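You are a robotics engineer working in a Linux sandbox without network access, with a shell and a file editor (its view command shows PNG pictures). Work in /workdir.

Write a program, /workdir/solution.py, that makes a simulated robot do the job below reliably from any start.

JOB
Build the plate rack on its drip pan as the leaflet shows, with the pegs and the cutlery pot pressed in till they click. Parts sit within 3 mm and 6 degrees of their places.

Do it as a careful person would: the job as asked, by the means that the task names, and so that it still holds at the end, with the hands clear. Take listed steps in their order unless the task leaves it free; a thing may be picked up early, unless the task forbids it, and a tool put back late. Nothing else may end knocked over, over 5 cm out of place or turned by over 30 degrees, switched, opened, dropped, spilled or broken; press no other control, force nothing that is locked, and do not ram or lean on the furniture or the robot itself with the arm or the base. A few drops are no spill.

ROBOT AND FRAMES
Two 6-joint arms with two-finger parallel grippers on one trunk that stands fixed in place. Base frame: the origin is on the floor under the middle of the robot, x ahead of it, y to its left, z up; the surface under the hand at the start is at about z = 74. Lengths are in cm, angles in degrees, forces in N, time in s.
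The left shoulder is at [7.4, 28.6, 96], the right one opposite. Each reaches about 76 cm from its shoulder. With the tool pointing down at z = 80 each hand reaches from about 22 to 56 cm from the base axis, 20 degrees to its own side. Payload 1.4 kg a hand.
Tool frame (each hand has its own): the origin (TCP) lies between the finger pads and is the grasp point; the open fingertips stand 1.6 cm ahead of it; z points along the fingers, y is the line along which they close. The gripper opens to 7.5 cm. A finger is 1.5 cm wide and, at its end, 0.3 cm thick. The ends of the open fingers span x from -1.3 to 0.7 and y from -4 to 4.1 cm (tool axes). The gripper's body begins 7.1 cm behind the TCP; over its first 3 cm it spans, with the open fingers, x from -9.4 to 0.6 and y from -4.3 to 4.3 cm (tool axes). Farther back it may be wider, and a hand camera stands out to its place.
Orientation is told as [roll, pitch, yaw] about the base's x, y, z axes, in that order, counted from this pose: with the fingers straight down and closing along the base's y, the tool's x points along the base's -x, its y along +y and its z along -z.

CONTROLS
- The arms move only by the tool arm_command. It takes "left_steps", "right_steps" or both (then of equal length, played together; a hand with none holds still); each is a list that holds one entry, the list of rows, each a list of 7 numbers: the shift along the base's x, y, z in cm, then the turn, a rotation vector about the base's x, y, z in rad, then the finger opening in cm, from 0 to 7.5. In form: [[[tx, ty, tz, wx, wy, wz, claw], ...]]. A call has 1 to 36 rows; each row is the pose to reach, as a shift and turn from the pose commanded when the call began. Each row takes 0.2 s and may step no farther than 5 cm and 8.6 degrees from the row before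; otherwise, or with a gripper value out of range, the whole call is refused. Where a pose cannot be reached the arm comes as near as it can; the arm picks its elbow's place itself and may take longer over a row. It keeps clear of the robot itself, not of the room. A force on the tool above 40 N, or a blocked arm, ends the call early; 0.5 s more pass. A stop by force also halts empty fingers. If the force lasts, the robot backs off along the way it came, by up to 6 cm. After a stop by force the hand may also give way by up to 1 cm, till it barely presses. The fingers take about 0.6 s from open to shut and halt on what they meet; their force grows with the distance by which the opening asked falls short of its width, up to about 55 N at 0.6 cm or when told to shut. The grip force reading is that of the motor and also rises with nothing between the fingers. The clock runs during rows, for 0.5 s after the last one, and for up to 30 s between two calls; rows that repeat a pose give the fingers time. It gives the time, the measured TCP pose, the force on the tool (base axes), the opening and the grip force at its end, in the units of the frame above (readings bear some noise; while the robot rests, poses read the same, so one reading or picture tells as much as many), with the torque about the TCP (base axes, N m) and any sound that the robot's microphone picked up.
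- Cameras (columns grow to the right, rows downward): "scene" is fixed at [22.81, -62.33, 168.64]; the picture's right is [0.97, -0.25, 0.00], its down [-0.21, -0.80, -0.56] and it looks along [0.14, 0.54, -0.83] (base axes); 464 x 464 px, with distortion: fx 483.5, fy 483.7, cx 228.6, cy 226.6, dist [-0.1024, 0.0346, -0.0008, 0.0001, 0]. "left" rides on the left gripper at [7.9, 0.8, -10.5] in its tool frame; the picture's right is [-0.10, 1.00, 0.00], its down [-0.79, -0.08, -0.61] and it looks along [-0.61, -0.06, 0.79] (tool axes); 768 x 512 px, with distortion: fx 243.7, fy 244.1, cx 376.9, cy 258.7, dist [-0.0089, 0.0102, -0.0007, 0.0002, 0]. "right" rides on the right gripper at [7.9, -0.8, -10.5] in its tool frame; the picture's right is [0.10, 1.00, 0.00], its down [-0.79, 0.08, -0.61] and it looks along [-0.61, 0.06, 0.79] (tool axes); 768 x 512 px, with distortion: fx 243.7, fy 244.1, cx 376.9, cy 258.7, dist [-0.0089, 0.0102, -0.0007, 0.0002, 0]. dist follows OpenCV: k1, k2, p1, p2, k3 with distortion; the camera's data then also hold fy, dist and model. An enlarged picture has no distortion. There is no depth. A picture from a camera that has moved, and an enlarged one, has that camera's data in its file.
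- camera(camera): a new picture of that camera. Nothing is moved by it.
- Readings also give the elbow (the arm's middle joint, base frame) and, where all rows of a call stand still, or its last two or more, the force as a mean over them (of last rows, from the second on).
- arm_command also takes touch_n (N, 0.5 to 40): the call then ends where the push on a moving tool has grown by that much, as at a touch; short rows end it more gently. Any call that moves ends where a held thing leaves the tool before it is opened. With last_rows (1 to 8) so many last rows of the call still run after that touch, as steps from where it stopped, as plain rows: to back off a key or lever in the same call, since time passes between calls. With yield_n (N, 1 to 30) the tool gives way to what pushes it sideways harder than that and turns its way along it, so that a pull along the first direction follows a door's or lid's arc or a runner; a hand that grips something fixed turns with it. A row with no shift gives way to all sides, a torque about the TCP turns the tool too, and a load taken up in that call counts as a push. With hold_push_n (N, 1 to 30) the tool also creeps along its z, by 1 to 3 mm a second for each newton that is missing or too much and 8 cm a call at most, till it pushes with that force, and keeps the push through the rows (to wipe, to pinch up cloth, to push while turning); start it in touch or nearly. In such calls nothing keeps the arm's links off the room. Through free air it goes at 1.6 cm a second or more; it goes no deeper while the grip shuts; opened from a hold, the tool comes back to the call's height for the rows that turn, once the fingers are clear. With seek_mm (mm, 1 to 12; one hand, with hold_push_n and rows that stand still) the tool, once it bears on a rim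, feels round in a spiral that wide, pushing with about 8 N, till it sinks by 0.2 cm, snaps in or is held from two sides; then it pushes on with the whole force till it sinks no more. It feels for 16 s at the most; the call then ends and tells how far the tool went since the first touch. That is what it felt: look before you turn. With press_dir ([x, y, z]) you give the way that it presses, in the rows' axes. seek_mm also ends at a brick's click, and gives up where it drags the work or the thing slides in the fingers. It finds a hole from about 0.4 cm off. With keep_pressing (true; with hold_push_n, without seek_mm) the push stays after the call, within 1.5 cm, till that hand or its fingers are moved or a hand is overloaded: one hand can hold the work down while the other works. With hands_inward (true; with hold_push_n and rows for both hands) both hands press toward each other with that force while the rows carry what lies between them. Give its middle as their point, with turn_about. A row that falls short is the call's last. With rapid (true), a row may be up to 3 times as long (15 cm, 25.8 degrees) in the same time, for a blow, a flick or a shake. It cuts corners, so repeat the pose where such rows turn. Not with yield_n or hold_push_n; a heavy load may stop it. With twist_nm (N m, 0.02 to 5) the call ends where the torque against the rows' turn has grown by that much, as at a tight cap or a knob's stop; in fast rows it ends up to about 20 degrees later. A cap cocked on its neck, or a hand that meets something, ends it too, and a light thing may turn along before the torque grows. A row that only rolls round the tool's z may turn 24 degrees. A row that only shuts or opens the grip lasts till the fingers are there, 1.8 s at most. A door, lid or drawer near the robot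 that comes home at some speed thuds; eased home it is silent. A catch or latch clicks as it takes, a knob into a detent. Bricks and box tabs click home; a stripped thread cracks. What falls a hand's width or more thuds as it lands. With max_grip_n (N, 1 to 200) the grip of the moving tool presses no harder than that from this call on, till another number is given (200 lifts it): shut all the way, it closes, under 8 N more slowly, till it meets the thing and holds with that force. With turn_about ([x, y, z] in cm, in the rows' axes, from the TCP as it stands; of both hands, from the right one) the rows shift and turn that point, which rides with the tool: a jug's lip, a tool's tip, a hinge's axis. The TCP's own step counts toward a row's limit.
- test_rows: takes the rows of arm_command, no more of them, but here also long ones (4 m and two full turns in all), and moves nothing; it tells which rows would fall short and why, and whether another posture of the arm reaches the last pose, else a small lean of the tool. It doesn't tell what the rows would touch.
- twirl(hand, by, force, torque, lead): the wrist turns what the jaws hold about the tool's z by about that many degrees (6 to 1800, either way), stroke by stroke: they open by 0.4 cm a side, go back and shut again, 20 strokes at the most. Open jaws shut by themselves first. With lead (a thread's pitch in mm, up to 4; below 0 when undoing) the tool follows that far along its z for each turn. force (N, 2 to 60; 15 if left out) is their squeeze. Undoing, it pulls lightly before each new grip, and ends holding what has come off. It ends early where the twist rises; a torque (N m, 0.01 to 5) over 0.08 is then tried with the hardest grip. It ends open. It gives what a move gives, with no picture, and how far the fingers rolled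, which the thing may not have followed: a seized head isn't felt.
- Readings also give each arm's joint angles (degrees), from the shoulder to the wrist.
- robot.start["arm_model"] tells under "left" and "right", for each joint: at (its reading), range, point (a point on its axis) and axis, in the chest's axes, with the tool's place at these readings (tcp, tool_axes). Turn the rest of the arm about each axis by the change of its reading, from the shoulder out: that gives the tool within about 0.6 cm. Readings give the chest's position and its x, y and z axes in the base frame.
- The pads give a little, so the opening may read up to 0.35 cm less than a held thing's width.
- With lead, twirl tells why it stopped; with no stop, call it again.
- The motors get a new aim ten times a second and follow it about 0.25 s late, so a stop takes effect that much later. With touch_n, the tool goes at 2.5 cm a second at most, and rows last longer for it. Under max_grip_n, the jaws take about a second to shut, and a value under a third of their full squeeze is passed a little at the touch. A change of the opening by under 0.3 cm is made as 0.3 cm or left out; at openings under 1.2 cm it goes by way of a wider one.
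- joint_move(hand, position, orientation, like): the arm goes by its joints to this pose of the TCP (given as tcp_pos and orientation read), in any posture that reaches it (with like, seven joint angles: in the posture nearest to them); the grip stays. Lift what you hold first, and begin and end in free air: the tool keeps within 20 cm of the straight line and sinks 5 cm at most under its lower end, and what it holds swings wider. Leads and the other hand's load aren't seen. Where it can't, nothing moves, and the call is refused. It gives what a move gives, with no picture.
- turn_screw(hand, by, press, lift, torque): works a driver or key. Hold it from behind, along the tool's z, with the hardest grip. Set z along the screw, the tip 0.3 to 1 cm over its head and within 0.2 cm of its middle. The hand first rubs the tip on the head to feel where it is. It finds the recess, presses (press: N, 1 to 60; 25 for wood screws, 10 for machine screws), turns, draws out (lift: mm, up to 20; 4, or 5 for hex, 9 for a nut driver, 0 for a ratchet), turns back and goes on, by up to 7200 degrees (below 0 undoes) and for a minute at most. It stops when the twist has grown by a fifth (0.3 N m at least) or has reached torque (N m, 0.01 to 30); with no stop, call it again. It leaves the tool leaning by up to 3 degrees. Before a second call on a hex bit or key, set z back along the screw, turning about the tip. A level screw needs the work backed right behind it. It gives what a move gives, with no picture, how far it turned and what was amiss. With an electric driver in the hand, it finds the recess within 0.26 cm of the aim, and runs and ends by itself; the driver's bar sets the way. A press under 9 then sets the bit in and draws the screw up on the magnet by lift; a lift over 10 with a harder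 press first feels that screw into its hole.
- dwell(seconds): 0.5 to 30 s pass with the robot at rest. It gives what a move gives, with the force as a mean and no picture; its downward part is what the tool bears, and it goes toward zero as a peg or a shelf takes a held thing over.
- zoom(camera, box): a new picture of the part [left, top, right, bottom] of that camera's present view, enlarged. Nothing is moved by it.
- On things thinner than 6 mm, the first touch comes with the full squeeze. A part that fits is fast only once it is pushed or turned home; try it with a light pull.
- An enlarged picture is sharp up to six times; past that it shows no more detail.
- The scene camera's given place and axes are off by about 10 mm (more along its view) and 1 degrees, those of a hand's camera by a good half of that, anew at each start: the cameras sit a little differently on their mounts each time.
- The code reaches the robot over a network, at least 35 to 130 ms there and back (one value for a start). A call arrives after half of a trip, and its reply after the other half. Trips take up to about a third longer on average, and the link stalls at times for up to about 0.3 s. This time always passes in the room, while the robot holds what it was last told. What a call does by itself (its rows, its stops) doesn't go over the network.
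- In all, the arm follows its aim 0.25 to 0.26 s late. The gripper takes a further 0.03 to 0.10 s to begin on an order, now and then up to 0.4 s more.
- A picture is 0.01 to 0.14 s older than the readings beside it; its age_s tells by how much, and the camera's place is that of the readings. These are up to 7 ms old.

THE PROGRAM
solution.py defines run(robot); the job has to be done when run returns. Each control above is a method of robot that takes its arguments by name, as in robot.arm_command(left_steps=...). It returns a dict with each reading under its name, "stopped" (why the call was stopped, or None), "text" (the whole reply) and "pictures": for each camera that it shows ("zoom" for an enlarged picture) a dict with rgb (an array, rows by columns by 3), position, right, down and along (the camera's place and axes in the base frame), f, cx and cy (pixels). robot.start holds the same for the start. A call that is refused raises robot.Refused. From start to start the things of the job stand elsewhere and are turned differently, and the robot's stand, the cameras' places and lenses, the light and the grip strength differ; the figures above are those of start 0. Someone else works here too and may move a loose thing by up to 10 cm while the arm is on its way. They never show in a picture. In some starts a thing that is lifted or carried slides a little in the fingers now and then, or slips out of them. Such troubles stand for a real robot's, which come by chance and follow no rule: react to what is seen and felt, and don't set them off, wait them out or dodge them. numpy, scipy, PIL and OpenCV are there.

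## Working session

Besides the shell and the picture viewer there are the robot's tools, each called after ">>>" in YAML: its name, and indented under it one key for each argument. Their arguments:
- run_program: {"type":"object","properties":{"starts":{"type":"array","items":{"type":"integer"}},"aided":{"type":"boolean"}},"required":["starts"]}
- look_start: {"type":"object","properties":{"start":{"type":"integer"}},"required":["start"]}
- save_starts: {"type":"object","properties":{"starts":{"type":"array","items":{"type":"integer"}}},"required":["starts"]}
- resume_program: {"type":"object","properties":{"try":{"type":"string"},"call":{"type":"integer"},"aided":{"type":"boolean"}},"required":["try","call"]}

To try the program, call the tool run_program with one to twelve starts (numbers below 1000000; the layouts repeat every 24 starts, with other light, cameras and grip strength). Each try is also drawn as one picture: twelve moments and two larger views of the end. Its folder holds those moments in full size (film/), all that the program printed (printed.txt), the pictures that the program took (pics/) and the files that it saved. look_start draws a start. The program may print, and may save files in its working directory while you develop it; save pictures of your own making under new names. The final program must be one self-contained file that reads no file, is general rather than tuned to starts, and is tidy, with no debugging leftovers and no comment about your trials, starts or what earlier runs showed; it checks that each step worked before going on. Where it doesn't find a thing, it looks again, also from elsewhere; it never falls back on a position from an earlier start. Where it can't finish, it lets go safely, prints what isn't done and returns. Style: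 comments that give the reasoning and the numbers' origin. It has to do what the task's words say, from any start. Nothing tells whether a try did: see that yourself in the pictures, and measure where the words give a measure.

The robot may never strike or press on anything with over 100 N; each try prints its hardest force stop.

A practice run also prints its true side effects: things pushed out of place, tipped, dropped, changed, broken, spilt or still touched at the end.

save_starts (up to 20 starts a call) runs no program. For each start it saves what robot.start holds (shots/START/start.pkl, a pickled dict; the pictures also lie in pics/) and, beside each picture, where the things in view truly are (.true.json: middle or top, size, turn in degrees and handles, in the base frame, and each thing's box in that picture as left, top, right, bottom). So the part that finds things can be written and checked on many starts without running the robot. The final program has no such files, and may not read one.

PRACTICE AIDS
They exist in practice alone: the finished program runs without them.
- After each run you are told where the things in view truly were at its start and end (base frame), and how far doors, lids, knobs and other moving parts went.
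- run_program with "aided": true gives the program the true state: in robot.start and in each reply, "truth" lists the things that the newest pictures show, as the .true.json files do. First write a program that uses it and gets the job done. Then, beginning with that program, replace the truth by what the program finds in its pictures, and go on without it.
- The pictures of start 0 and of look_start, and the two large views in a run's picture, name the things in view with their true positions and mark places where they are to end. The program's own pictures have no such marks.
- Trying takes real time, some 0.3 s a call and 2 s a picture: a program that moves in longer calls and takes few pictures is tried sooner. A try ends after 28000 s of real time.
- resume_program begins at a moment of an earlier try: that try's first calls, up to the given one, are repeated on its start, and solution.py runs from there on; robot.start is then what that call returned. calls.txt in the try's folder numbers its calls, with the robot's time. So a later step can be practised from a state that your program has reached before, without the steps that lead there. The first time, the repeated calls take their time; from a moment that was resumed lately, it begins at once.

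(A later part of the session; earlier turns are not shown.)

```bash
cd /workdir; cat src/f_arm.py src/g_plan.py
```

```text
# ---------------------------------------------------------------------------------------------
# One arm: its errors, its moves and its camera
# ---------------------------------------------------------------------------------------------

# The true pose differs from the read one by: joint offsets; a wobble of the joints that changes
# as they move; sag under weight; a step of the arm's base; and a step of the camera's mount.
# The priors are the task's figures, shared out as fits to pictures of the kit share them out.
OFFSETS, WOBBLE, SAG, BASE, MOUNT = slice(0, 6), slice(6, 12), slice(12, 19), slice(19, 25), slice(25, 31)
WOBBLE_COV = np.diag(np.radians([0.08, 0.1, 0.1, 0.15, 0.15, 0.15]) ** 2)
ARM_PRIOR = block_diag(np.diag(np.radians([0.8, 0.8, 0.8, 1.8, 2.2, 2.8]) ** 2), WOBBLE_COV,
                       np.diag(np.radians([0.1, 0.15, 0.4, 0.8, 0.2, 0.2, 0.2]) ** 2),
                       spread(0.5, (0.8, 1.0, 0)), spread(0.6, 0.6))
FULL_OPEN = 7.5
# The joints are springs: N m per rad that they trail their aim, from the readings under a push.
STIFFNESS = np.degrees([2.0, 6.2, 7.0, 0.23, 0.18, 0.1])
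# Parts of the camera's picture to enlarge. They leave out most of the black gripper, which
# would make the camera overexpose the rest.
WIDE, CLOSE = [84, 0, 684, 400], [168, 0, 600, 288]


class Failed(Exception):
    """A step did not work out; the job looks again and tries anew."""


class Missing(Failed):
    def __init__(self, things):
        super().__init__("the " + " and the ".join(thing.kind for thing in things) + " did not show where expected")
        self.things = things


class Arm:
    def __init__(self, robot, side, world):
        self.robot, self.side, self.world = robot, side, world
        self.linkage = Linkage(robot.start["arm_model"][side], np.array(robot.start["chest position"]))
        self.errors, self.slot, self.q = np.zeros(len(ARM_PRIOR)), None, None
        self.load = np.zeros(6)  # N m on the joints from what the hand pushes on
        world.enter(self, ARM_PRIOR)
        self.take(robot.start)
        self.given_mount, self.opening, self.aim, self.clicks = None, FULL_OPEN, self.read, 0

    # -- From readings to true poses and back

    def sag_slopes(self, q):
        """Joint turns per sag number: four joints flex with their load, three lie on one side of their play."""
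        torque = (self.linkage.weight_torques(q) + self.load)[..., None] * np.eye(6)
        return np.concatenate([torque[..., 1:5], np.tanh(torque[..., 3:] / 0.1)], -1)

    def joint_errors(self, q):
        return self.errors[OFFSETS] + self.errors[WOBBLE] + self.sag_slopes(q) @ self.errors[SAG]

    def amend(self, step):
        self.errors = self.errors + step
        self.stance = nudged(pose(self.linkage.base), self.errors[BASE]) @ pose(-self.linkage.base)
        self.true_q = self.q + self.joint_errors(self.q)
        self.tool = self.stance @ self.linkage.chain(self.true_q)[0]

    @property
    def mount(self):
        return nudged(self.given_mount, self.errors[MOUNT])

    @property
    def eye(self):
        return self.tool @ self.mount

    @property
    def pose(self):
        return self.tool

    @property
    def shape(self):
        return Balls(hand_balls(self.width))

    def tool_slopes(self):
        jacobian, out = self.linkage.jacobian(self.true_q), np.zeros((6, len(self.errors)))
        out[:, OFFSETS] = out[:, WOBBLE] = jacobian
        out[:, SAG], out[:, BASE] = jacobian @ self.sag_slopes(self.q), carried(self.tool[:3, 3] - self.linkage.base)
        return out

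    def mount_slopes(self):
        out = np.zeros((6, len(self.errors)))
        out[:, MOUNT] = in_axes(self.tool)
        return out

    def joints_for(self, tools):
        """The joint readings at which the tool truly has these poses."""
        q = self.linkage.joints(inv(self.stance) @ tools)
        return q - self.joint_errors(q - self.errors[OFFSETS])

    def tools_at(self, q):
        return self.stance @ self.linkage.chain(q + self.joint_errors(q))[0]

    def unsettle(self, keep, size=1.0):
        """Part of the wobble is drawn anew, `size` times as wide as in free air."""
        slot = self.slot[WOBBLE]
        self.world.remap(slot, self.world.wide(slot, keep * np.eye(6)), (1 - keep ** 2) * size ** 2 * WOBBLE_COV)
        step = np.zeros(len(self.errors))
        step[WOBBLE] = (keep - 1) * self.errors[WOBBLE]
        self.amend(step)

    def take(self, reply):
        orientation = Rotation.from_euler("xyz", reply[self.side + "_orientation"], degrees=True).as_matrix()
        self.read = pose(reply[self.side + "_tcp_pos"], orientation @ FINGERS_DOWN)
        self.width = reply[self.side + "_grip_width"]
        self.force = np.array(reply.get(self.side + "_mean force") or reply[self.side + "_ft_force"], float)
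        before, self.q = self.q, self.linkage.joints(self.read)
        # The wobble is mostly new after the joints have turned by 20 degrees.
        self.unsettle(1.0 if before is None else 0.93 * math.exp(-norm(self.q - before) / 0.35))

    # -- Moves

    def send(self, steps, opening=None, **options):
        """Play steps from the commanded pose."""
        self.opening = float(np.clip(self.opening if opening is None else opening, 0, FULL_OPEN))
        rows = [[*map(float, step), self.opening] for step in steps]
        reply = self.robot.arm_command(**{self.side + "_steps": [rows]}, **options)
        self.take(reply)
        self.aim = nudged(self.aim, steps[-1])
        self.clicks += any("heard" in line and ("snap" in line or "click" in line) for line in reply["text"].splitlines())
        if reply["stopped"]:
            raise Failed(f"the {self.side} arm stopped: {reply['stopped']}")

    def follow(self, legs, pace=3.5):
        """Go along legs of joint readings at up to `pace` cm a row. The arm lags a quarter of a
        second and would cut corners, so each leg starts and ends slowly."""
        poses = []
        for leg in legs:
            tools = self.linkage.chain(leg)[0]
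            steps = np.array([gap(b, a) for a, b in zip(tools, tools[1:])])
            run = np.r_[0, np.cumsum(np.maximum(norm(steps[:, :3]) / pace, norm(steps[:, 3:]) / 0.125))]
            speeds = np.minimum(1, np.arange(1, math.ceil(run[-1]) + 3) * 0.4)
            at = np.cumsum(np.minimum(speeds, speeds[::-1]))
            poses.extend(self.linkage.chain(np.array([np.interp(at * run[-1] / at[-1], run, q) for q in leg.T]).T)[0])
        start = self.read
        for first in range(0, len(poses), 36):
            self.send([gap(tool, start) for tool in poses[first:first + 36]])
            start = poses[first:first + 36][-1]

    def line(self, tool, pace=2.0):
        """Move the tool straight to a true pose."""
        step = gap(tool, self.tool)
        leg = self.joints_for(np.array([nudged(self.tool, step * part) for part in np.linspace(0, 1, 12)]))
        if self.linkage.slack(leg[-1]) < 0.5:
            raise Failed(f"the {self.side} arm is at the end of its reach")
        self.follow([leg], pace)

    def creep(self, step):
        """A short step, slowly, and a rest."""
        count = 2 + int(max(norm(step[:3]) / 0.5, norm(step[3:]) / 0.05))
        self.send([step * part for part in [*np.linspace(0, 1, count + 1)[1:], 1]])

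    def settle(self, tool, points, within, tries=3):
        """Bring the given points (tool frame) to within so many cm of their places. Friction leaves
        the joints short of their aim, so the aim is shifted by what is still missing."""
        for _ in range(tries):
            if norm(apply(tool, points) - apply(self.tool, points)).max() < within:
                return
            self.creep(gap(self.linkage.chain(self.joints_for(tool))[0], self.read))

    def push(self, tool, force, through):
        """Move the aim to where the springs of the joints hold the tool at its true pose against an
        upward force on the line through a point. The aim must have been read off in free air."""
        _, points, axes = self.linkage.chain(self.q)
        self.load = (np.cross(through - points, force * UP) * axes).sum(-1) / 100
        self.creep(gap(self.linkage.chain(self.joints_for(tool) - self.load / STIFFNESS)[0], self.aim))

    def grip(self, opening, **options):
        self.send([np.zeros(6)], opening, **options)

    # -- The camera

    def picture(self, box):
        picture = next(iter(self.robot.zoom(camera=self.side, box=box)["pictures"].values()))
        if self.given_mount is None:
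            self.given_mount = inv(self.read) @ camera_pose(picture)
        self.q = self.linkage.joints(camera_pose(picture) @ inv(self.given_mount))  # finer than the readings
        self.amend(0)
        view = View(picture, self.eye)
        view.arm, view.q = self, self.q
        return view


# ---------------------------------------------------------------------------------------------
# Keeping clear
# ---------------------------------------------------------------------------------------------

FAR = 4.0         # cm of clearance beyond which more makes no difference
LINK = 4.0        # radius of the wrist's motors and the forearm
CRUISE = 8.0      # cm over the table: above anything that may lie there unnoticed


def link_points(linkage, tools):
    """For each tool pose, points in the wrist's motors and the forearm."""
    _, joint, axis = linkage.chain(linkage.joints(tools))
    return np.stack([joint[:, 4] + 7 * axis[:, 4], joint[:, 3], 0.8 * joint[:, 3] + 0.2 * joint[:, 2]], 1)


def arm_solid(arm, tool, opening):
    """An arm as something for the other one to keep clear of, with the pose of that solid."""
    links = apply(inv(tool), link_points(arm.linkage, tool[None])[0])
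    return Balls(np.r_[hand_balls(opening), np.c_[links, [LINK] * len(links)]]), tool


def riding(tools, balls):
    """The middles of balls that ride with the tool, for each tool pose."""
    return balls[:, :3] @ np.swapaxes(tools[..., :3, :3], -1, -2) + tools[..., None, :3, 3]


class Room:
    """A snapshot of what there is to run into: the table, and solids with their poses."""

    def __init__(self, solids):
        self.solids = [(solid, inv(frame)) for solid, frame in solids]

    def distance(self, points):
        flat = points.reshape(-1, 3)
        out = flat[:, 2] - TABLE_Z
        for solid, back in self.solids:
            local = apply(back, flat)
            near = np.flatnonzero(((local > solid.low - FAR - LINK) & (local < solid.high + FAR + LINK)).all(1))
            out[near] = np.minimum(out[near], solid.distance(local[near]))
        return out.reshape(points.shape[:-1])

    def clearance(self, arm, tools, balls):
        """For each tool pose: how near the balls or the arm's links come to anything."""
        links = self.distance(link_points(arm.linkage, tools)).min(1) - LINK
        return np.minimum(np.minimum(FAR, links), (self.distance(riding(tools, balls)) - balls[:, 3]).min(1))

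    def route(self, arm, goal, balls):
        """Legs of joint readings from where the arm is to the goal: the shortest way, over a few
        poses above and inward of both ends, that gains clearance and height as it leaves the ends."""
        def heights(tools):
            return (riding(tools, balls)[..., 2] - balls[:, 3]).min(1) - TABLE_Z

        ends = np.array([arm.tool, goal])
        vias = [ends]
        for end in [*ends, nudged(arm.tool, gap(goal, arm.tool) / 2)]:
            inward = unit((arm.linkage.base - end[:3, 3]) * [1, 1, 0])
            vias.append([pose(up * UP + back * inward) @ end for up in (2, 4, 8, 13, 19) for back in (0, 3, 7, 14)])
        vias.append([tool_pose(arm.linkage.base + yawed(way) @ [32, 0, 6], way, 25) for way in (-50, -25, 0, 25, 50)])
        tools = np.concatenate(vias)
        q, free = arm.joints_for(tools), self.clearance(arm, tools, balls)
        usable = (arm.linkage.slack(q) > 2) & (free > min(2.0, free[:2].min()) - 0.15)
        usable[:2] = True
        q, tools = q[usable], tools[usable]
        cost = cdist(tools[:, :3, 3], tools[:, :3, 3]) + 12 * cdist(q, q) + 6
        checked = {}
        while True:
            lengths, before = dijkstra(cost, indices=0, return_predecessors=True)
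            hops, node = [], 1
            while node:
                hops, node = [(before[node], node)] + hops, before[node]
            for a, b in hops:
                if (a, b) not in checked:
                    leg = np.linspace(q[a], q[b], int(cost[a, b] / 1.5))
                    along = arm.tools_at(leg)
                    away, clear = cdist(along[:, :3, 3], ends[:, :3, 3]), self.clearance(arm, along, balls)
                    lack = max((np.minimum(2.0, (free[:2] + 0.25 * away).min(1)) - clear).max(),
                               0.2 * (np.minimum(CRUISE, (heights(ends) + 0.5 * away).min(1)) - heights(along)).max())
                    checked[a, b] = leg, clear.min() > min(0.5, free[:2].min() - 0.3)
                    # A way that lacks some of the margin is a last resort, and one that touches is none.
                    if lack > 0.15 or not checked[a, b][1]:
                        cost[a, b] += 300 * lack + (0 if checked[a, b][1] else 1e5)
                        break
            else:
                if not all(checked[hop][1] for hop in hops):
                    raise Failed(f"the {arm.side} arm finds no free way")
                return [checked[hop][0] for hop in hops]
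```

```bash
cd /workdir; cat src/h_grasp.py src/i_find.py
```

```text
# ---------------------------------------------------------------------------------------------
# Ways to hold the parts, and to pass them from hand to hand
# ---------------------------------------------------------------------------------------------

LIFT, BACK = 3.0, 7.0  # cm that a part rises to come free, and that the empty hand comes from along its fingers
HAND_OVER = 3.0        # what passing a part costs, in the units of the other costs


class Handling:
    """How a kind of part is held: the least and the most that the fingers span on it, how much
    wider they open, the turns about its z that leave it looking the same, and the grasps. Each
    grasp is the tool's pose in the part's frame, with a cost for carrying and one for fitting."""

    def __init__(self, widths, spare, spins, grasps):
        self.widths, self.opening = widths, min(FULL_OPEN, max(widths) + spare)
        self.spins = np.array([pose(rotation=yawed(spin)) for spin in spins])
        self.grasps, self.carrying, self.fitting = (np.array(column) for column in zip(*grasps))

    def fills(self, width):
        """Whether the fingers may be holding such a part; the pads give by up to 0.35 cm."""
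        return min(self.widths) - 0.5 < width < max(self.widths) + 0.3

    def fits(self, grasp):
        """Whether the fingers come from far enough above the part to fit it."""
        return grasp[2, 2] < -0.3


def bar_grasps(reach):
    """Across the bar, with the fingertips' lowest corner 5 mm above its underside."""
    return [(tool_pose([x, 0, 0.5 + 1.6 * math.cos(tilt) + 0.6 * abs(math.sin(tilt))], heading, lean),
             0.02 * abs(lean - 10) + 0.012 * x * x, 0.01 * abs(lean - 10) + 0.05 * abs(x))
            for heading in (0, 180) for x in np.linspace(-reach, reach, 9) for lean in (-25, -12, 0, 10, 20, 30, 40, 48)
            for tilt in [math.radians(lean)]]


def pin_grasps():
    """A foot that lies across the way of the arm, and too far off for a steep hand, by its middle pin."""
    return [(tool_pose([0, 0, FOOT[2] + 0.5], heading, lean) @ pose((-0.3, 0, -1.2)), 2.0 + 0.02 * lean, 1.0)
            for heading in (50, 70, 90, 110, 130) for lean in (25, 35, 45)]


def upright_grasps(heights, leans):
    """From above. At a lean of 11 degrees the softest joint, the wrist's pitch, stands right over the push."""
    return [(tool_pose([0, 0, z], 0, lean), 0.15 * k, 0.02 * abs(lean - 15) + 0.0006 * (lean - 15) ** 2)
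            for k, z in enumerate(heights) for lean in leans]


def side_grasps(heights, radius):
    """For a part that lies, with the fingertips 2.5 mm above what it lies on or higher. They don't
    serve to press it home, so the other hand has to take it over."""
    return [(pose([0, 0, z], turn([0, side * math.pi / 2, 0]))
             @ tool_pose([0, 0, max(0, 0.25 - radius + 1.6 * math.cos(tilt) + 0.6 * abs(math.sin(tilt)))], 0, lean),
             0.3 + 0.02 * abs(lean - 10), np.inf)
            for z in heights for side in (-1, 1) for lean in (-15, 0, 15, 30, 42) for tilt in [math.radians(lean)]]


ROUND = range(0, 360, 10)
LEANS = (-12, 0, 15, 25, 33, 40, 46, 52, 57, 62)
HANDLING = {
    "foot": Handling([2 * PIN_RADIUS, FOOT[1]], 1.8, (0, 180), bar_grasps(8) + pin_grasps()),
    "plain rail": Handling([RAIL[1]], 1.8, (0, 180), bar_grasps(12)),
    "green rail": Handling([RAIL[1]], 1.8, (0,), bar_grasps(12)),
    "long peg": Handling([2 * PEG_RADIUS], 1.9, ROUND, upright_grasps((7.5, 9.2), LEANS) + side_grasps((2, 5, 9), PEG_RADIUS)),
    "short peg": Handling([2 * PEG_RADIUS, 2 * CAP_RADIUS], 1.7, ROUND,
                          upright_grasps([PEG_HEIGHT["short peg"] - CAP_HEIGHT / 2], LEANS) + side_grasps((1.2, 5.8), PEG_RADIUS)),
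    "pot": Handling([2 * POT_RADIUS], 1.7, ROUND, upright_grasps((6.6, 7.6), LEANS[:7]) + side_grasps((2.2, 4, 6.5), POT_RADIUS)),
}


def backed(tools, distance):
    return tools @ pose(-distance * UP)


def strain(arm, tools, margin=1.0):
    """A cost for nearness to the joints' limits and for a bent wrist; inf where out of reach."""
    q = arm.joints_for(tools)
    slack = arm.linkage.slack(q)
    return np.where(slack > 4 * margin, 6 / np.maximum(slack, 3) + 0.3 * norm(q[..., 4:]), np.inf)


def tightness(clearance):
    return np.where(clearance > 0.2, 0.3 / np.maximum(clearance, 0.2), np.inf)


def stances(arm, room, kind, frame, grasps, margin=1.0):
    """For each grasp of a part that rests at this pose: the cost of its best spin, and that spin.
    Plans keep the full margins, so that a grasp that turns out a little off still serves."""
    how = HANDLING[kind]
    tools = frame @ how.spins @ grasps[:, None]
    passed = np.array([tools, raised(tools, LIFT / 2), raised(tools, LIFT), backed(tools, BACK / 2), backed(tools, BACK)])
    # The fingers must point down and close about level.
    cost, within = np.full(tools.shape[:2], np.inf), (tools[..., 2, 2] < -0.3) & (abs(tools[..., 2, 1]) < 0.4)
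    cost[within] = strain(arm, passed[:, within], margin).max(0) + 3 * abs(tools[within][:, 2, 1])
    within = np.isfinite(cost)
    if within.any():
        free = room.clearance(arm, passed[:, within].reshape(-1, 4, 4), hand_balls(how.opening))
        cost[within] += tightness(free.reshape(len(passed), -1).min(0) + 0.6 * (1 - margin))
    return cost.min(1), how.spins[cost.argmin(1)]


def meeting_poses(arm):
    """Tool poses high over the middle of the table, in which an arm can offer a part."""
    side = math.copysign(1, arm.linkage.base[1])
    tools = np.array([tool_pose([x, 4 * side, z], -side * heading, lean) @ pose(rotation=yawed(roll))
                      for x, z in ((31, 100), (38, 102)) for heading in (20, 55, 90) for lean in (15, 40, 65, 90)
                      for roll in (-90, -45, 0, 45, 90)])
    cost = np.maximum(strain(arm, tools), strain(arm, backed(tools, BACK)))
    return tools[cost < 1.2], cost[cost < 1.2]


def takeovers(giver, taker, kind, grasp):
    """The giver holds a part by this grasp. For each meeting pose, and each grasp and spin of the
    taker: the cost of taking it over there. Also returns the meeting poses."""
    how = HANDLING[kind]
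    theirs, (meetings, cost) = how.spins @ how.grasps[:, None], meeting_poses(giver)
    hand, free = hand_balls(how.opening), np.full(theirs.shape[:2], FAR)
    hand = np.r_[hand, hand_balls(min(how.widths))[hand[:, 2] > -4]]
    for mine, other in ((0, 0), (0, 2), (2, 0), (0, BACK), (BACK, 0)):
        points = riding(inv(backed(grasp, mine)) @ backed(theirs[free > 0.5], other), hand)
        free[free > 0.5] = np.minimum(free[free > 0.5], (Balls(hand).distance(points.reshape(-1, 3)).reshape(-1, len(hand)) - hand[:, 3]).min(1))
    tools = (meetings @ inv(grasp))[:, None] @ theirs[free > 0.5]
    out = np.full((len(meetings), *free.shape), np.inf)
    out[:, free > 0.5] = (np.maximum(strain(taker, tools), strain(taker, backed(tools, BACK))) + cost[:, None]
                          + 2 * tightness(free[free > 0.5] - 0.29) + HAND_OVER)
    return out + how.carrying[:, None], meetings


# ---------------------------------------------------------------------------------------------
# Finding a thing whose place is unknown
# ---------------------------------------------------------------------------------------------

TABLE_LOW, TABLE_HIGH = np.array([8, -70]), np.array([82, 86])  # all that the arms can get at
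PLAN_LEVEL, PLAN_SCALE = TABLE_Z + 1.8, 8  # plans are drawn for the height of a rail, at 8 pixels a cm
ON_SOMETHING = TABLE_Z + 0.4               # midway between the table and a board
CONVINCING = 0.40                          # things rate 0.55 to 0.8 where they are, and under 0.4 elsewhere


class Look:
    """What a kind of thing is sought by: its resting pose and how unsure that is (in its own axes),
    the outline that shows from above at one height, and the turns that this outline cannot tell."""

    def __init__(self, rest, cov, rows, turns=(0,), sweep=180, least=0.3):
        self.rest, self.cov, self.rows, self.turns, self.sweep, self.least = rest, cov, rows, turns, sweep, least


def top_rows(kind, z):
    rows = SHAPES[kind].outline(np.array([0, 0, 1000.0]))
    return rows[(abs(rows[:, 2] - z) < 0.01) & (abs(rows[:, 5]) < 0.1)]


def lying(radius, length):
    """A round part on its side, with its axis along x."""
    return pose((-length / 2, 0, ON_SOMETHING + radius), turn([0, math.pi / 2, 0]))


def peg_look(length):
    rows = [stroke([(0, side * PEG_RADIUS, 0), (0, side * PEG_RADIUS, length)], (0, side, 0)) for side in (-1, 1)]
    rows += [stroke([(0, -0.5, z), (0, 0.5, z)], (0, 0, z), spacing=0.2) for z in (-0.6, length)]
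    return Look(lying(PEG_RADIUS, length), spread((1.5, 0.5, 0.8), (3, 6, 0.1)), np.vstack(rows), (0, 180))


FLAT = spread((0.6, 0.6, 0.02), (0.02, 0.02, 2))
LOOKS = {
    "pan": Look(pose(TABLE_Z * UP), FLAT, top_rows("pan", PAN_RIM)),
    "stand": Look(pose(TABLE_Z * UP), FLAT, top_rows("stand", BOARD[2]), sweep=360),
    "foot": Look(pose(ON_SOMETHING * UP), spread(0.5, (10, 2, 2)), top_rows("foot", FOOT[2])),
    "plain rail": Look(pose(ON_SOMETHING * UP), spread(0.5, (6, 2, 2)), top_rows("plain rail", RAIL[2])),
    "green rail": Look(pose(ON_SOMETHING * UP), spread(0.5, (6, 2, 2)), top_rows("plain rail", RAIL[2]), (0, 180)),
    "pot": Look(lying(POT_RADIUS, POT_HEIGHT), spread((0.4, 0.8, 0.8), (12, 3, 0.1)), None, range(0, 360, 20), least=0.07),
    **{kind: peg_look(height) for kind, height in PEG_HEIGHT.items()},
}


def plan_of(view, things):
    """The view as from a camera in the same place that looks straight down, so that a flat outline
    looks alike wherever it lies. The known things are masked, except the flat ones that others lie on."""
    foot = view.eye[:2, 3]
    low, high = np.maximum(TABLE_LOW, foot.round() - 48), np.minimum(TABLE_HIGH, foot.round() + 48)
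    x, y = np.meshgrid(np.arange(low[0], high[0], 1 / PLAN_SCALE), np.arange(high[1], low[1], -1 / PLAN_SCALE))
    pixels = view.project(np.dstack([x, y, 0 * x + PLAN_LEVEL]))
    plan = View({"rgb": view.sample(pixels, view.rgb), "f": PLAN_SCALE * (view.eye[2, 3] - PLAN_LEVEL),
                 "cx": PLAN_SCALE * (foot[0] - low[0]), "cy": PLAN_SCALE * (high[1] - foot[1])},
                pose(view.eye[:3, 3], np.diag([1, -1, -1])))
    plan.faint, plan.covered = view.faint, np.uint8(~view.shows(pixels))
    corners = np.array(list(itertools.product((-1, 1), repeat=3)))
    for thing in things:
        for middle, half in zip(thing.shape.middles, thing.shape.halves):
            points = apply(thing.pose, middle + corners * (half + 0.15))
            if half[2] > 0.5 and points[:, 2].max() < view.eye[2, 3] - 3:
                cv2.fillConvexPoly(plan.covered, cv2.convexHull(plan.project(points).astype(np.int32)), 1)
    return plan


def outline_scores(look, plan, yaws):
    """How well the outline meets edges, for each yaw and every fourth pixel. What is masked gets
    the score of plain clutter, so that a thing is neither lost nor made up there."""
    maps, pad, clutter = plan.edge_maps(4), 25 * PLAN_SCALE // 2, 0.25
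    height, width = maps.shape[1:]
    maps = np.pad(np.where(plan.covered[::2, ::2], np.float32(clutter), maps), ((0, 0), (pad, pad), (pad, pad)),
                  constant_values=clutter)
    rows = look.rows[::len(look.rows) // 110 + 1]
    scores = np.zeros((len(yaws), height // 2, width // 2), np.float32)
    for score, yaw in zip(scores, yaws):
        at, normal, _, _ = plan.lay_out(rows, pose((*plan.eye[:2, 3], 0), yawed(yaw)) @ look.rest)
        for layer, (x, y) in zip(edge_bins(normal), np.round((at - plan.centre) / 2).astype(int).clip(-pad, pad) + pad):
            score += maps[layer, y:y + height:2, x:x + width:2]
    return scores / len(rows)


def dot_scores(plan):
    """How thickly small dark dots lie, for every fourth pixel: the pot is known by its holes."""
    light = cv2.GaussianBlur(plan.lab[..., 0], (0, 0), 0.7)
    xx, yy, xy = (cv2.Sobel(light, -1, *order, scale=0.25) for order in ((2, 0), (0, 2), (1, 1)))
    hollow = np.maximum(0, (xx + yy) / 2 - np.hypot((xx - yy) / 2, xy)) ** 2 * (plan.covered == 0)
    return cv2.GaussianBlur(hollow / (hollow + 4), (0, 0), 1.5 * PLAN_SCALE)[None, ::4, ::4]


def sightings(look, plan, count):
    """The best few spots in the plan, as scores and poses on the floor."""
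    yaws = np.arange(0, look.sweep, 3.0)
    scores = dot_scores(plan) if look.rows is None else outline_scores(look, plan, yaws)
    level = apply(look.rest, (0, 0, 0) if look.rows is None else look.rows[0, :3])[2]
    peaks = np.argwhere(scores == ndimage.maximum_filter(scores, (7, 5, 5), mode="wrap"))
    return [(scores[k, y, x], pose((*plan.on_level((4 * x + 0.5, 4 * y + 0.5), level)[:2], 0), yawed(yaws[k])))
            for k, y, x in peaks[np.argsort(-scores[tuple(peaks.T)])[:count]]]


def replay(views):
    """Each view in turn, while its arm is thought of as being where it took it."""
    for view in views:
        arm, now = view.arm, view.arm.q
        arm.q = view.q
        arm.unsettle(0)
        view.eye = arm.eye
        yield view
        arm.q = now
        arm.unsettle(0)


def is_green(thing, view):
    """By the hue of its top: bare wood has 70 to 100 degrees in Lab, the green rail about 175."""
    pixels = view.project(apply(thing.frame, np.linspace((-13, 0.9, RAIL[2]), (13, 0.9, RAIL[2]), 40)))
    shown = view.shows(pixels)
    return shown.any() and yaw_of(np.median(view.sample(pixels[:, None], view.lab)[shown, 0, 1:], 0) @ yawed(45)[:2, :2]) % 360 > 90


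def rating(world, thing, views):
    """Fit the thing in the first view and, if it shows there, in the rest. Tells how well its
    outline and its marks meet edges; a thing of which little shows rates lower."""
    if not all([world.see(thing, view) for view in replay(views[:1])]):
        return 0
    if "rail" in thing.kind and is_green(thing, views[0]) != ("green" in thing.kind):
        return 0
    fits = [thing.last_fit]
    for view in replay(views[1:]):
        world.see(thing, view)
        fits += [thing.last_fit] if thing.last_fit else []
    others = Room([(other.shape, other.pose) for other in world.things if other is not thing])
    if others.distance(apply(thing.frame, 0.6 * thing.shape.middles[:1]))[0] < -0.1:
        return 0
    met, marked = np.concatenate([fit.met for fit in fits]), np.concatenate([fit.marked for fit in fits])
    marked = marked if marked.any() else ~marked
    return math.sqrt(met.sum() / (len(met) + 30) * met[marked].sum() / (marked.sum() + 10))


def candidates(world, look, views):
    """Distinct spots, the likeliest first, each with the view that showed it and the three nearest others."""
    seen = [(score, spot, view) for view in replay(views) for score, spot in sightings(look, plan_of(view, world.things), 5)]
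    taken = []
    for score, spot, view in sorted(seen, key=lambda sighting: -sighting[0]):
        if score > look.least and sum(norm(spot[:2, 3] - other[:2, 3]) < 2.5 and abs(spot[:2, 0] @ other[:2, 1]) < 0.12 for other in taken) < 2:
            taken.append(spot)
            middle = spot[:3, 3] + PLAN_LEVEL * UP
            others = [other for other in views if other is not view and other.shows(other.project(middle), 20)]
            yield spot, [view] + sorted(others, key=lambda other: norm(other.eye[:3, 3] - middle))[:3]


def find(world, thing, views):
    """Enter the thing where the views show its kind best; tells whether they do show it."""
    look, before, best = LOOKS[thing.kind], world.state(), (CONVINCING, None, views)
    for count, (spot, order) in enumerate(itertools.islice(candidates(world, look, views), 12), 1):
        for yaw in look.turns:
            thing.frame = frame = spot @ pose(rotation=yawed(yaw)) @ look.rest
            world.enter(thing, in_axes(frame) @ look.cov @ in_axes(frame).T + spread((0.5, 0.5, 0), 0))
            value = rating(world, thing, order)
            if value > best[0]:
                best = (value, world.state(), order)
            world.revert(before)
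        if best[1] and count * len(look.turns) >= 6:
            break
    world.revert(best[1] or before)
    for view in replay([view for view in views if view not in best[2]]):
        world.see(thing, view)
    return best[1] is not None
```

```bash
cd /workdir; cat src/j_job.py
```

```text
# ---------------------------------------------------------------------------------------------
# The two arms at the table: looking, travelling, taking and passing things
# ---------------------------------------------------------------------------------------------

LEAFLET = Shape(plain=[((-30, 5, 16), (54, 10, 34))])  # with room for its spread, in a frame that leans back
LEAFLET_AT = pose((0, 20, 0), turn([-0.38, 0, 0]))     # from the peg stand
CHEST = Shape(plain=[((0, 0, 84.5), (28, 90, 11))])
# Moves that may have gone unseen: of a part between the pads (tool axes), and of one that lies about.
SLIDE = spread((0.6, 0.05, 0.6), (0.5, 5, 0.5))
SHOVE = spread((1.2, 1.2, 0.05), (0.3, 0.3, 5))
# Parts whose ends may be mixed up from afar, with the pose that swaps the ends.
REVERSALS = {"green rail": pose(rotation=yawed(180)), "pot": pose(POT_HEIGHT * UP, turn([math.pi, 0, 0]))}
# Places to look from, mirrored for the two arms: degrees inward about the shoulder, radius, height,
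# lean, and degrees that the camera glances inward. Each spot of the table shows from two or more.
STATIONS = [(35, 27, 100, 12, 0), (45, 30, 93, 20, -30), (40, 35, 101, 25, 20), (35, 24, 97, -12, 0), (15, 35, 101, 25, -25),
            (5, 27, 100, 12, 0), (-10, 22, 97, -12, 0), (-15, 35, 101, 25, 25), (-40, 35, 101, 25, 0), (-45, 24, 97, -5, 0)]


def between_pads(thing, cov):
    """A covariance in the axes of the tool that holds the thing, put into the thing's own."""
    return in_axes(thing.frame).T @ cov @ in_axes(thing.frame)


class Bench:
    def __init__(self, robot):
        self.world = World()
        self.arms = [Arm(robot, side, self.world) for side in ("left", "right")]
        self.pan, self.stand = Thing("pan"), Thing("stand")
        self.kit = [self.pan, self.stand] + [Thing(kind) for kind in ("green rail", "plain rail", "plain rail", "foot", "foot", "pot")]
        self.view = None

    def other(self, arm):
        return self.arms[arm is self.arms[0]]

    def held(self, arm):
        return next((thing for thing in self.world.things if thing.holder is arm), None)

    def room(self, *solids, without=None):
        """All that stands on the table, and any further solids."""
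        solids += tuple((thing.shape, thing.frame) for thing in self.world.things if not thing.holder and thing is not without)
        leaflet = [(LEAFLET, self.stand.frame @ LEAFLET_AT)] if self.stand.frame is not None else []
        return Room([*solids, *leaflet, (CHEST, pose())])

    def surroundings(self, arm):
        """The room with the other arm in it, and the balls of this hand and its load."""
        other, load, balls = self.other(arm), self.held(arm), hand_balls(max(arm.width, arm.opening))
        if load:
            own = load.shape.balls()
            balls = np.r_[balls, np.c_[apply(load.frame, own[:, :3]), own[:, 3]]]
        return self.room(arm_solid(other, other.tool, other.width)), balls

    def travel(self, arm, goal, pace=3.5):
        room, balls = self.surroundings(arm)
        arm.follow(room.route(arm, goal, balls), pace)

    def first_free(self, arm, tools, wanted):
        """The first of the tool poses that is in reach and has the wanted clearance, or None."""
        (room, balls), tools = self.surroundings(arm), np.array(tools)
        good = np.isfinite(strain(arm, tools)) & (room.clearance(arm, tools, balls) > wanted)
        return tools[good.argmax()] if good.any() else None

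    def park(self, arm):
        way = math.copysign(55, arm.linkage.base[1])
        goal = tool_pose(arm.linkage.base + yawed(way) @ [27, 0, 3], way, 10)
        if norm(gap(goal, arm.tool)) > 6:
            self.travel(arm, goal)

    # -- Looking

    def look(self, arm, box, watched=(), fingers=False):
        """Take a picture and learn from all that shows in it; returns what did. The fixtures come
        first, as they tell where the camera is. The watched things may have been moved a little."""
        self.view = view = arm.picture(box)
        if fingers:
            self.world.see_fingers(view)
        view.cover_gripper(arm.mount, arm.width, 0.2)
        load, astray = self.held(arm), {thing: SHOVE for thing in watched}
        if load:
            self.world.loosen([load], spread(0.015, 0.1))
            astray[load] = between_pads(load, SLIDE)
        order = sorted(self.world.things, key=lambda thing: (thing not in (self.pan, self.stand), thing is load))
        seen = [thing for thing in order if thing.holder in (None, arm) and self.world.see(thing, view, astray.get(thing))]
        view.eye = arm.eye
        return seen

    def confirm(self, arm, box, *things):
        """Look, and give up on the places of those of the things that don't show."""
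        seen = self.look(arm, box, things)
        missing = [thing for thing in things if thing not in seen]
        if missing:
            raise Missing(missing)

    def survey(self):
        views = []
        for arm in self.arms:
            self.park(self.other(arm))
            inward, first = -math.copysign(1, arm.linkage.base[1]), arm.given_mount is None
            arm.opening = arm.opening if self.held(arm) else FULL_OPEN
            for count, (azimuth, radius, z, lean, glance) in enumerate(STATIONS):
                x, y, _ = arm.linkage.base + yawed(inward * azimuth) @ [radius, 0, 0]
                tool = self.first_free(arm, [tool_pose([x, y, z], inward * (azimuth + glance), lean)], 2.5)
                if tool is not None:
                    self.travel(arm, tool)
                    self.look(arm, WIDE, fingers=first and count < 3)
                    views.append(self.view)
        return views

    # -- Taking and passing

    def close_on(self, arm, thing, grasp):
        """From back along the fingers, go in by sight and shut them on the thing."""
        how = HANDLING[thing.kind]
        arm.opening = how.opening
        self.travel(arm, backed(thing.frame @ grasp, BACK))
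        self.confirm(arm, WIDE, thing)
        if thing.kind in REVERSALS and self.world.reverse_if_better(thing, self.view, REVERSALS[thing.kind]):
            raise Failed(f"the {thing.kind} lies the other way round")
        arm.settle(backed(thing.frame @ grasp, BACK), [(0, 0, BACK)], 0.4)
        arm.line(thing.frame @ grasp)
        self.confirm(arm, CLOSE, thing)
        arm.settle(thing.frame @ grasp, [(0, 0, 0)], 0.12)
        arm.grip(0)
        if not how.fills(arm.width):
            raise Missing([thing])

    def take(self, arm, thing):
        """The thing now rides with the hand. The pads have centred it and squared it to themselves."""
        self.world.hand_over(thing, arm)
        self.world.loosen([thing], between_pads(thing, spread((0.08, 0.3, 0.08), (2, 0.7, 2))))

    def pick(self, arm, thing, grasp):
        self.park(self.other(arm))
        self.close_on(arm, thing, grasp)
        self.take(arm, thing)
        arm.line(raised(arm.tool, LIFT))
        self.confirm(arm, CLOSE, thing)

    def pass_over(self, thing, meeting, grasp):
        giver, taker = thing.holder, self.other(thing.holder)
        self.travel(giver, meeting)
        self.confirm(giver, CLOSE, thing)
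        self.world.hand_over(thing, None)
        try:
            self.close_on(taker, thing, grasp)
        except Failed:
            self.world.hand_over(thing, giver)
            raise
        self.take(taker, thing)
        giver.grip(HANDLING[thing.kind].opening)
        giver.line(backed(giver.tool, BACK))
        self.park(giver)
        self.confirm(taker, CLOSE, thing)

    def onward(self, giver, kind, grasp, finish, again):
        """The best way to pass a part to the other hand, and if need be and `again` back once more,
        given each arm's cost to finish with each grasp: its cost, meeting pose and the taker's grasp."""
        how, taker = HANDLING[kind], self.other(giver)
        cost, meetings = takeovers(giver, taker, kind, grasp)
        least, rest = cost.min((0, 2)), finish[taker].copy()
        if again and np.isinf(least + rest).all():
            for k in np.argsort(least)[:min(8, np.isfinite(least).sum())]:
                rest[k] = self.onward(taker, kind, how.grasps[k], finish, False)[0]
        cost += rest[:, None]
        for m, k, s in zip(*np.unravel_index(np.argsort(cost, None)[:min(30, np.isfinite(cost).sum())], cost.shape)):
            frame, theirs = meetings[m] @ inv(grasp), how.spins[s] @ how.grasps[k]
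            tools = np.array([frame @ theirs, backed(frame @ theirs, BACK), meetings[m], backed(meetings[m], BACK)])
            room, hand = self.room(arm_solid(giver, meetings[m], how.opening)), hand_balls(how.opening)
            if (room.clearance(taker, tools[:2], hand).min() > 0.3 and self.room().clearance(giver, tools[2:], hand).min() > 2
                    and self.room().distance(np.r_[riding(tools[0], hand), apply(frame, SHAPES[kind].balls()[:, :3])]).min() > 4):
                return cost[m, k, s], meetings[m], theirs
        return np.inf, None, None
```

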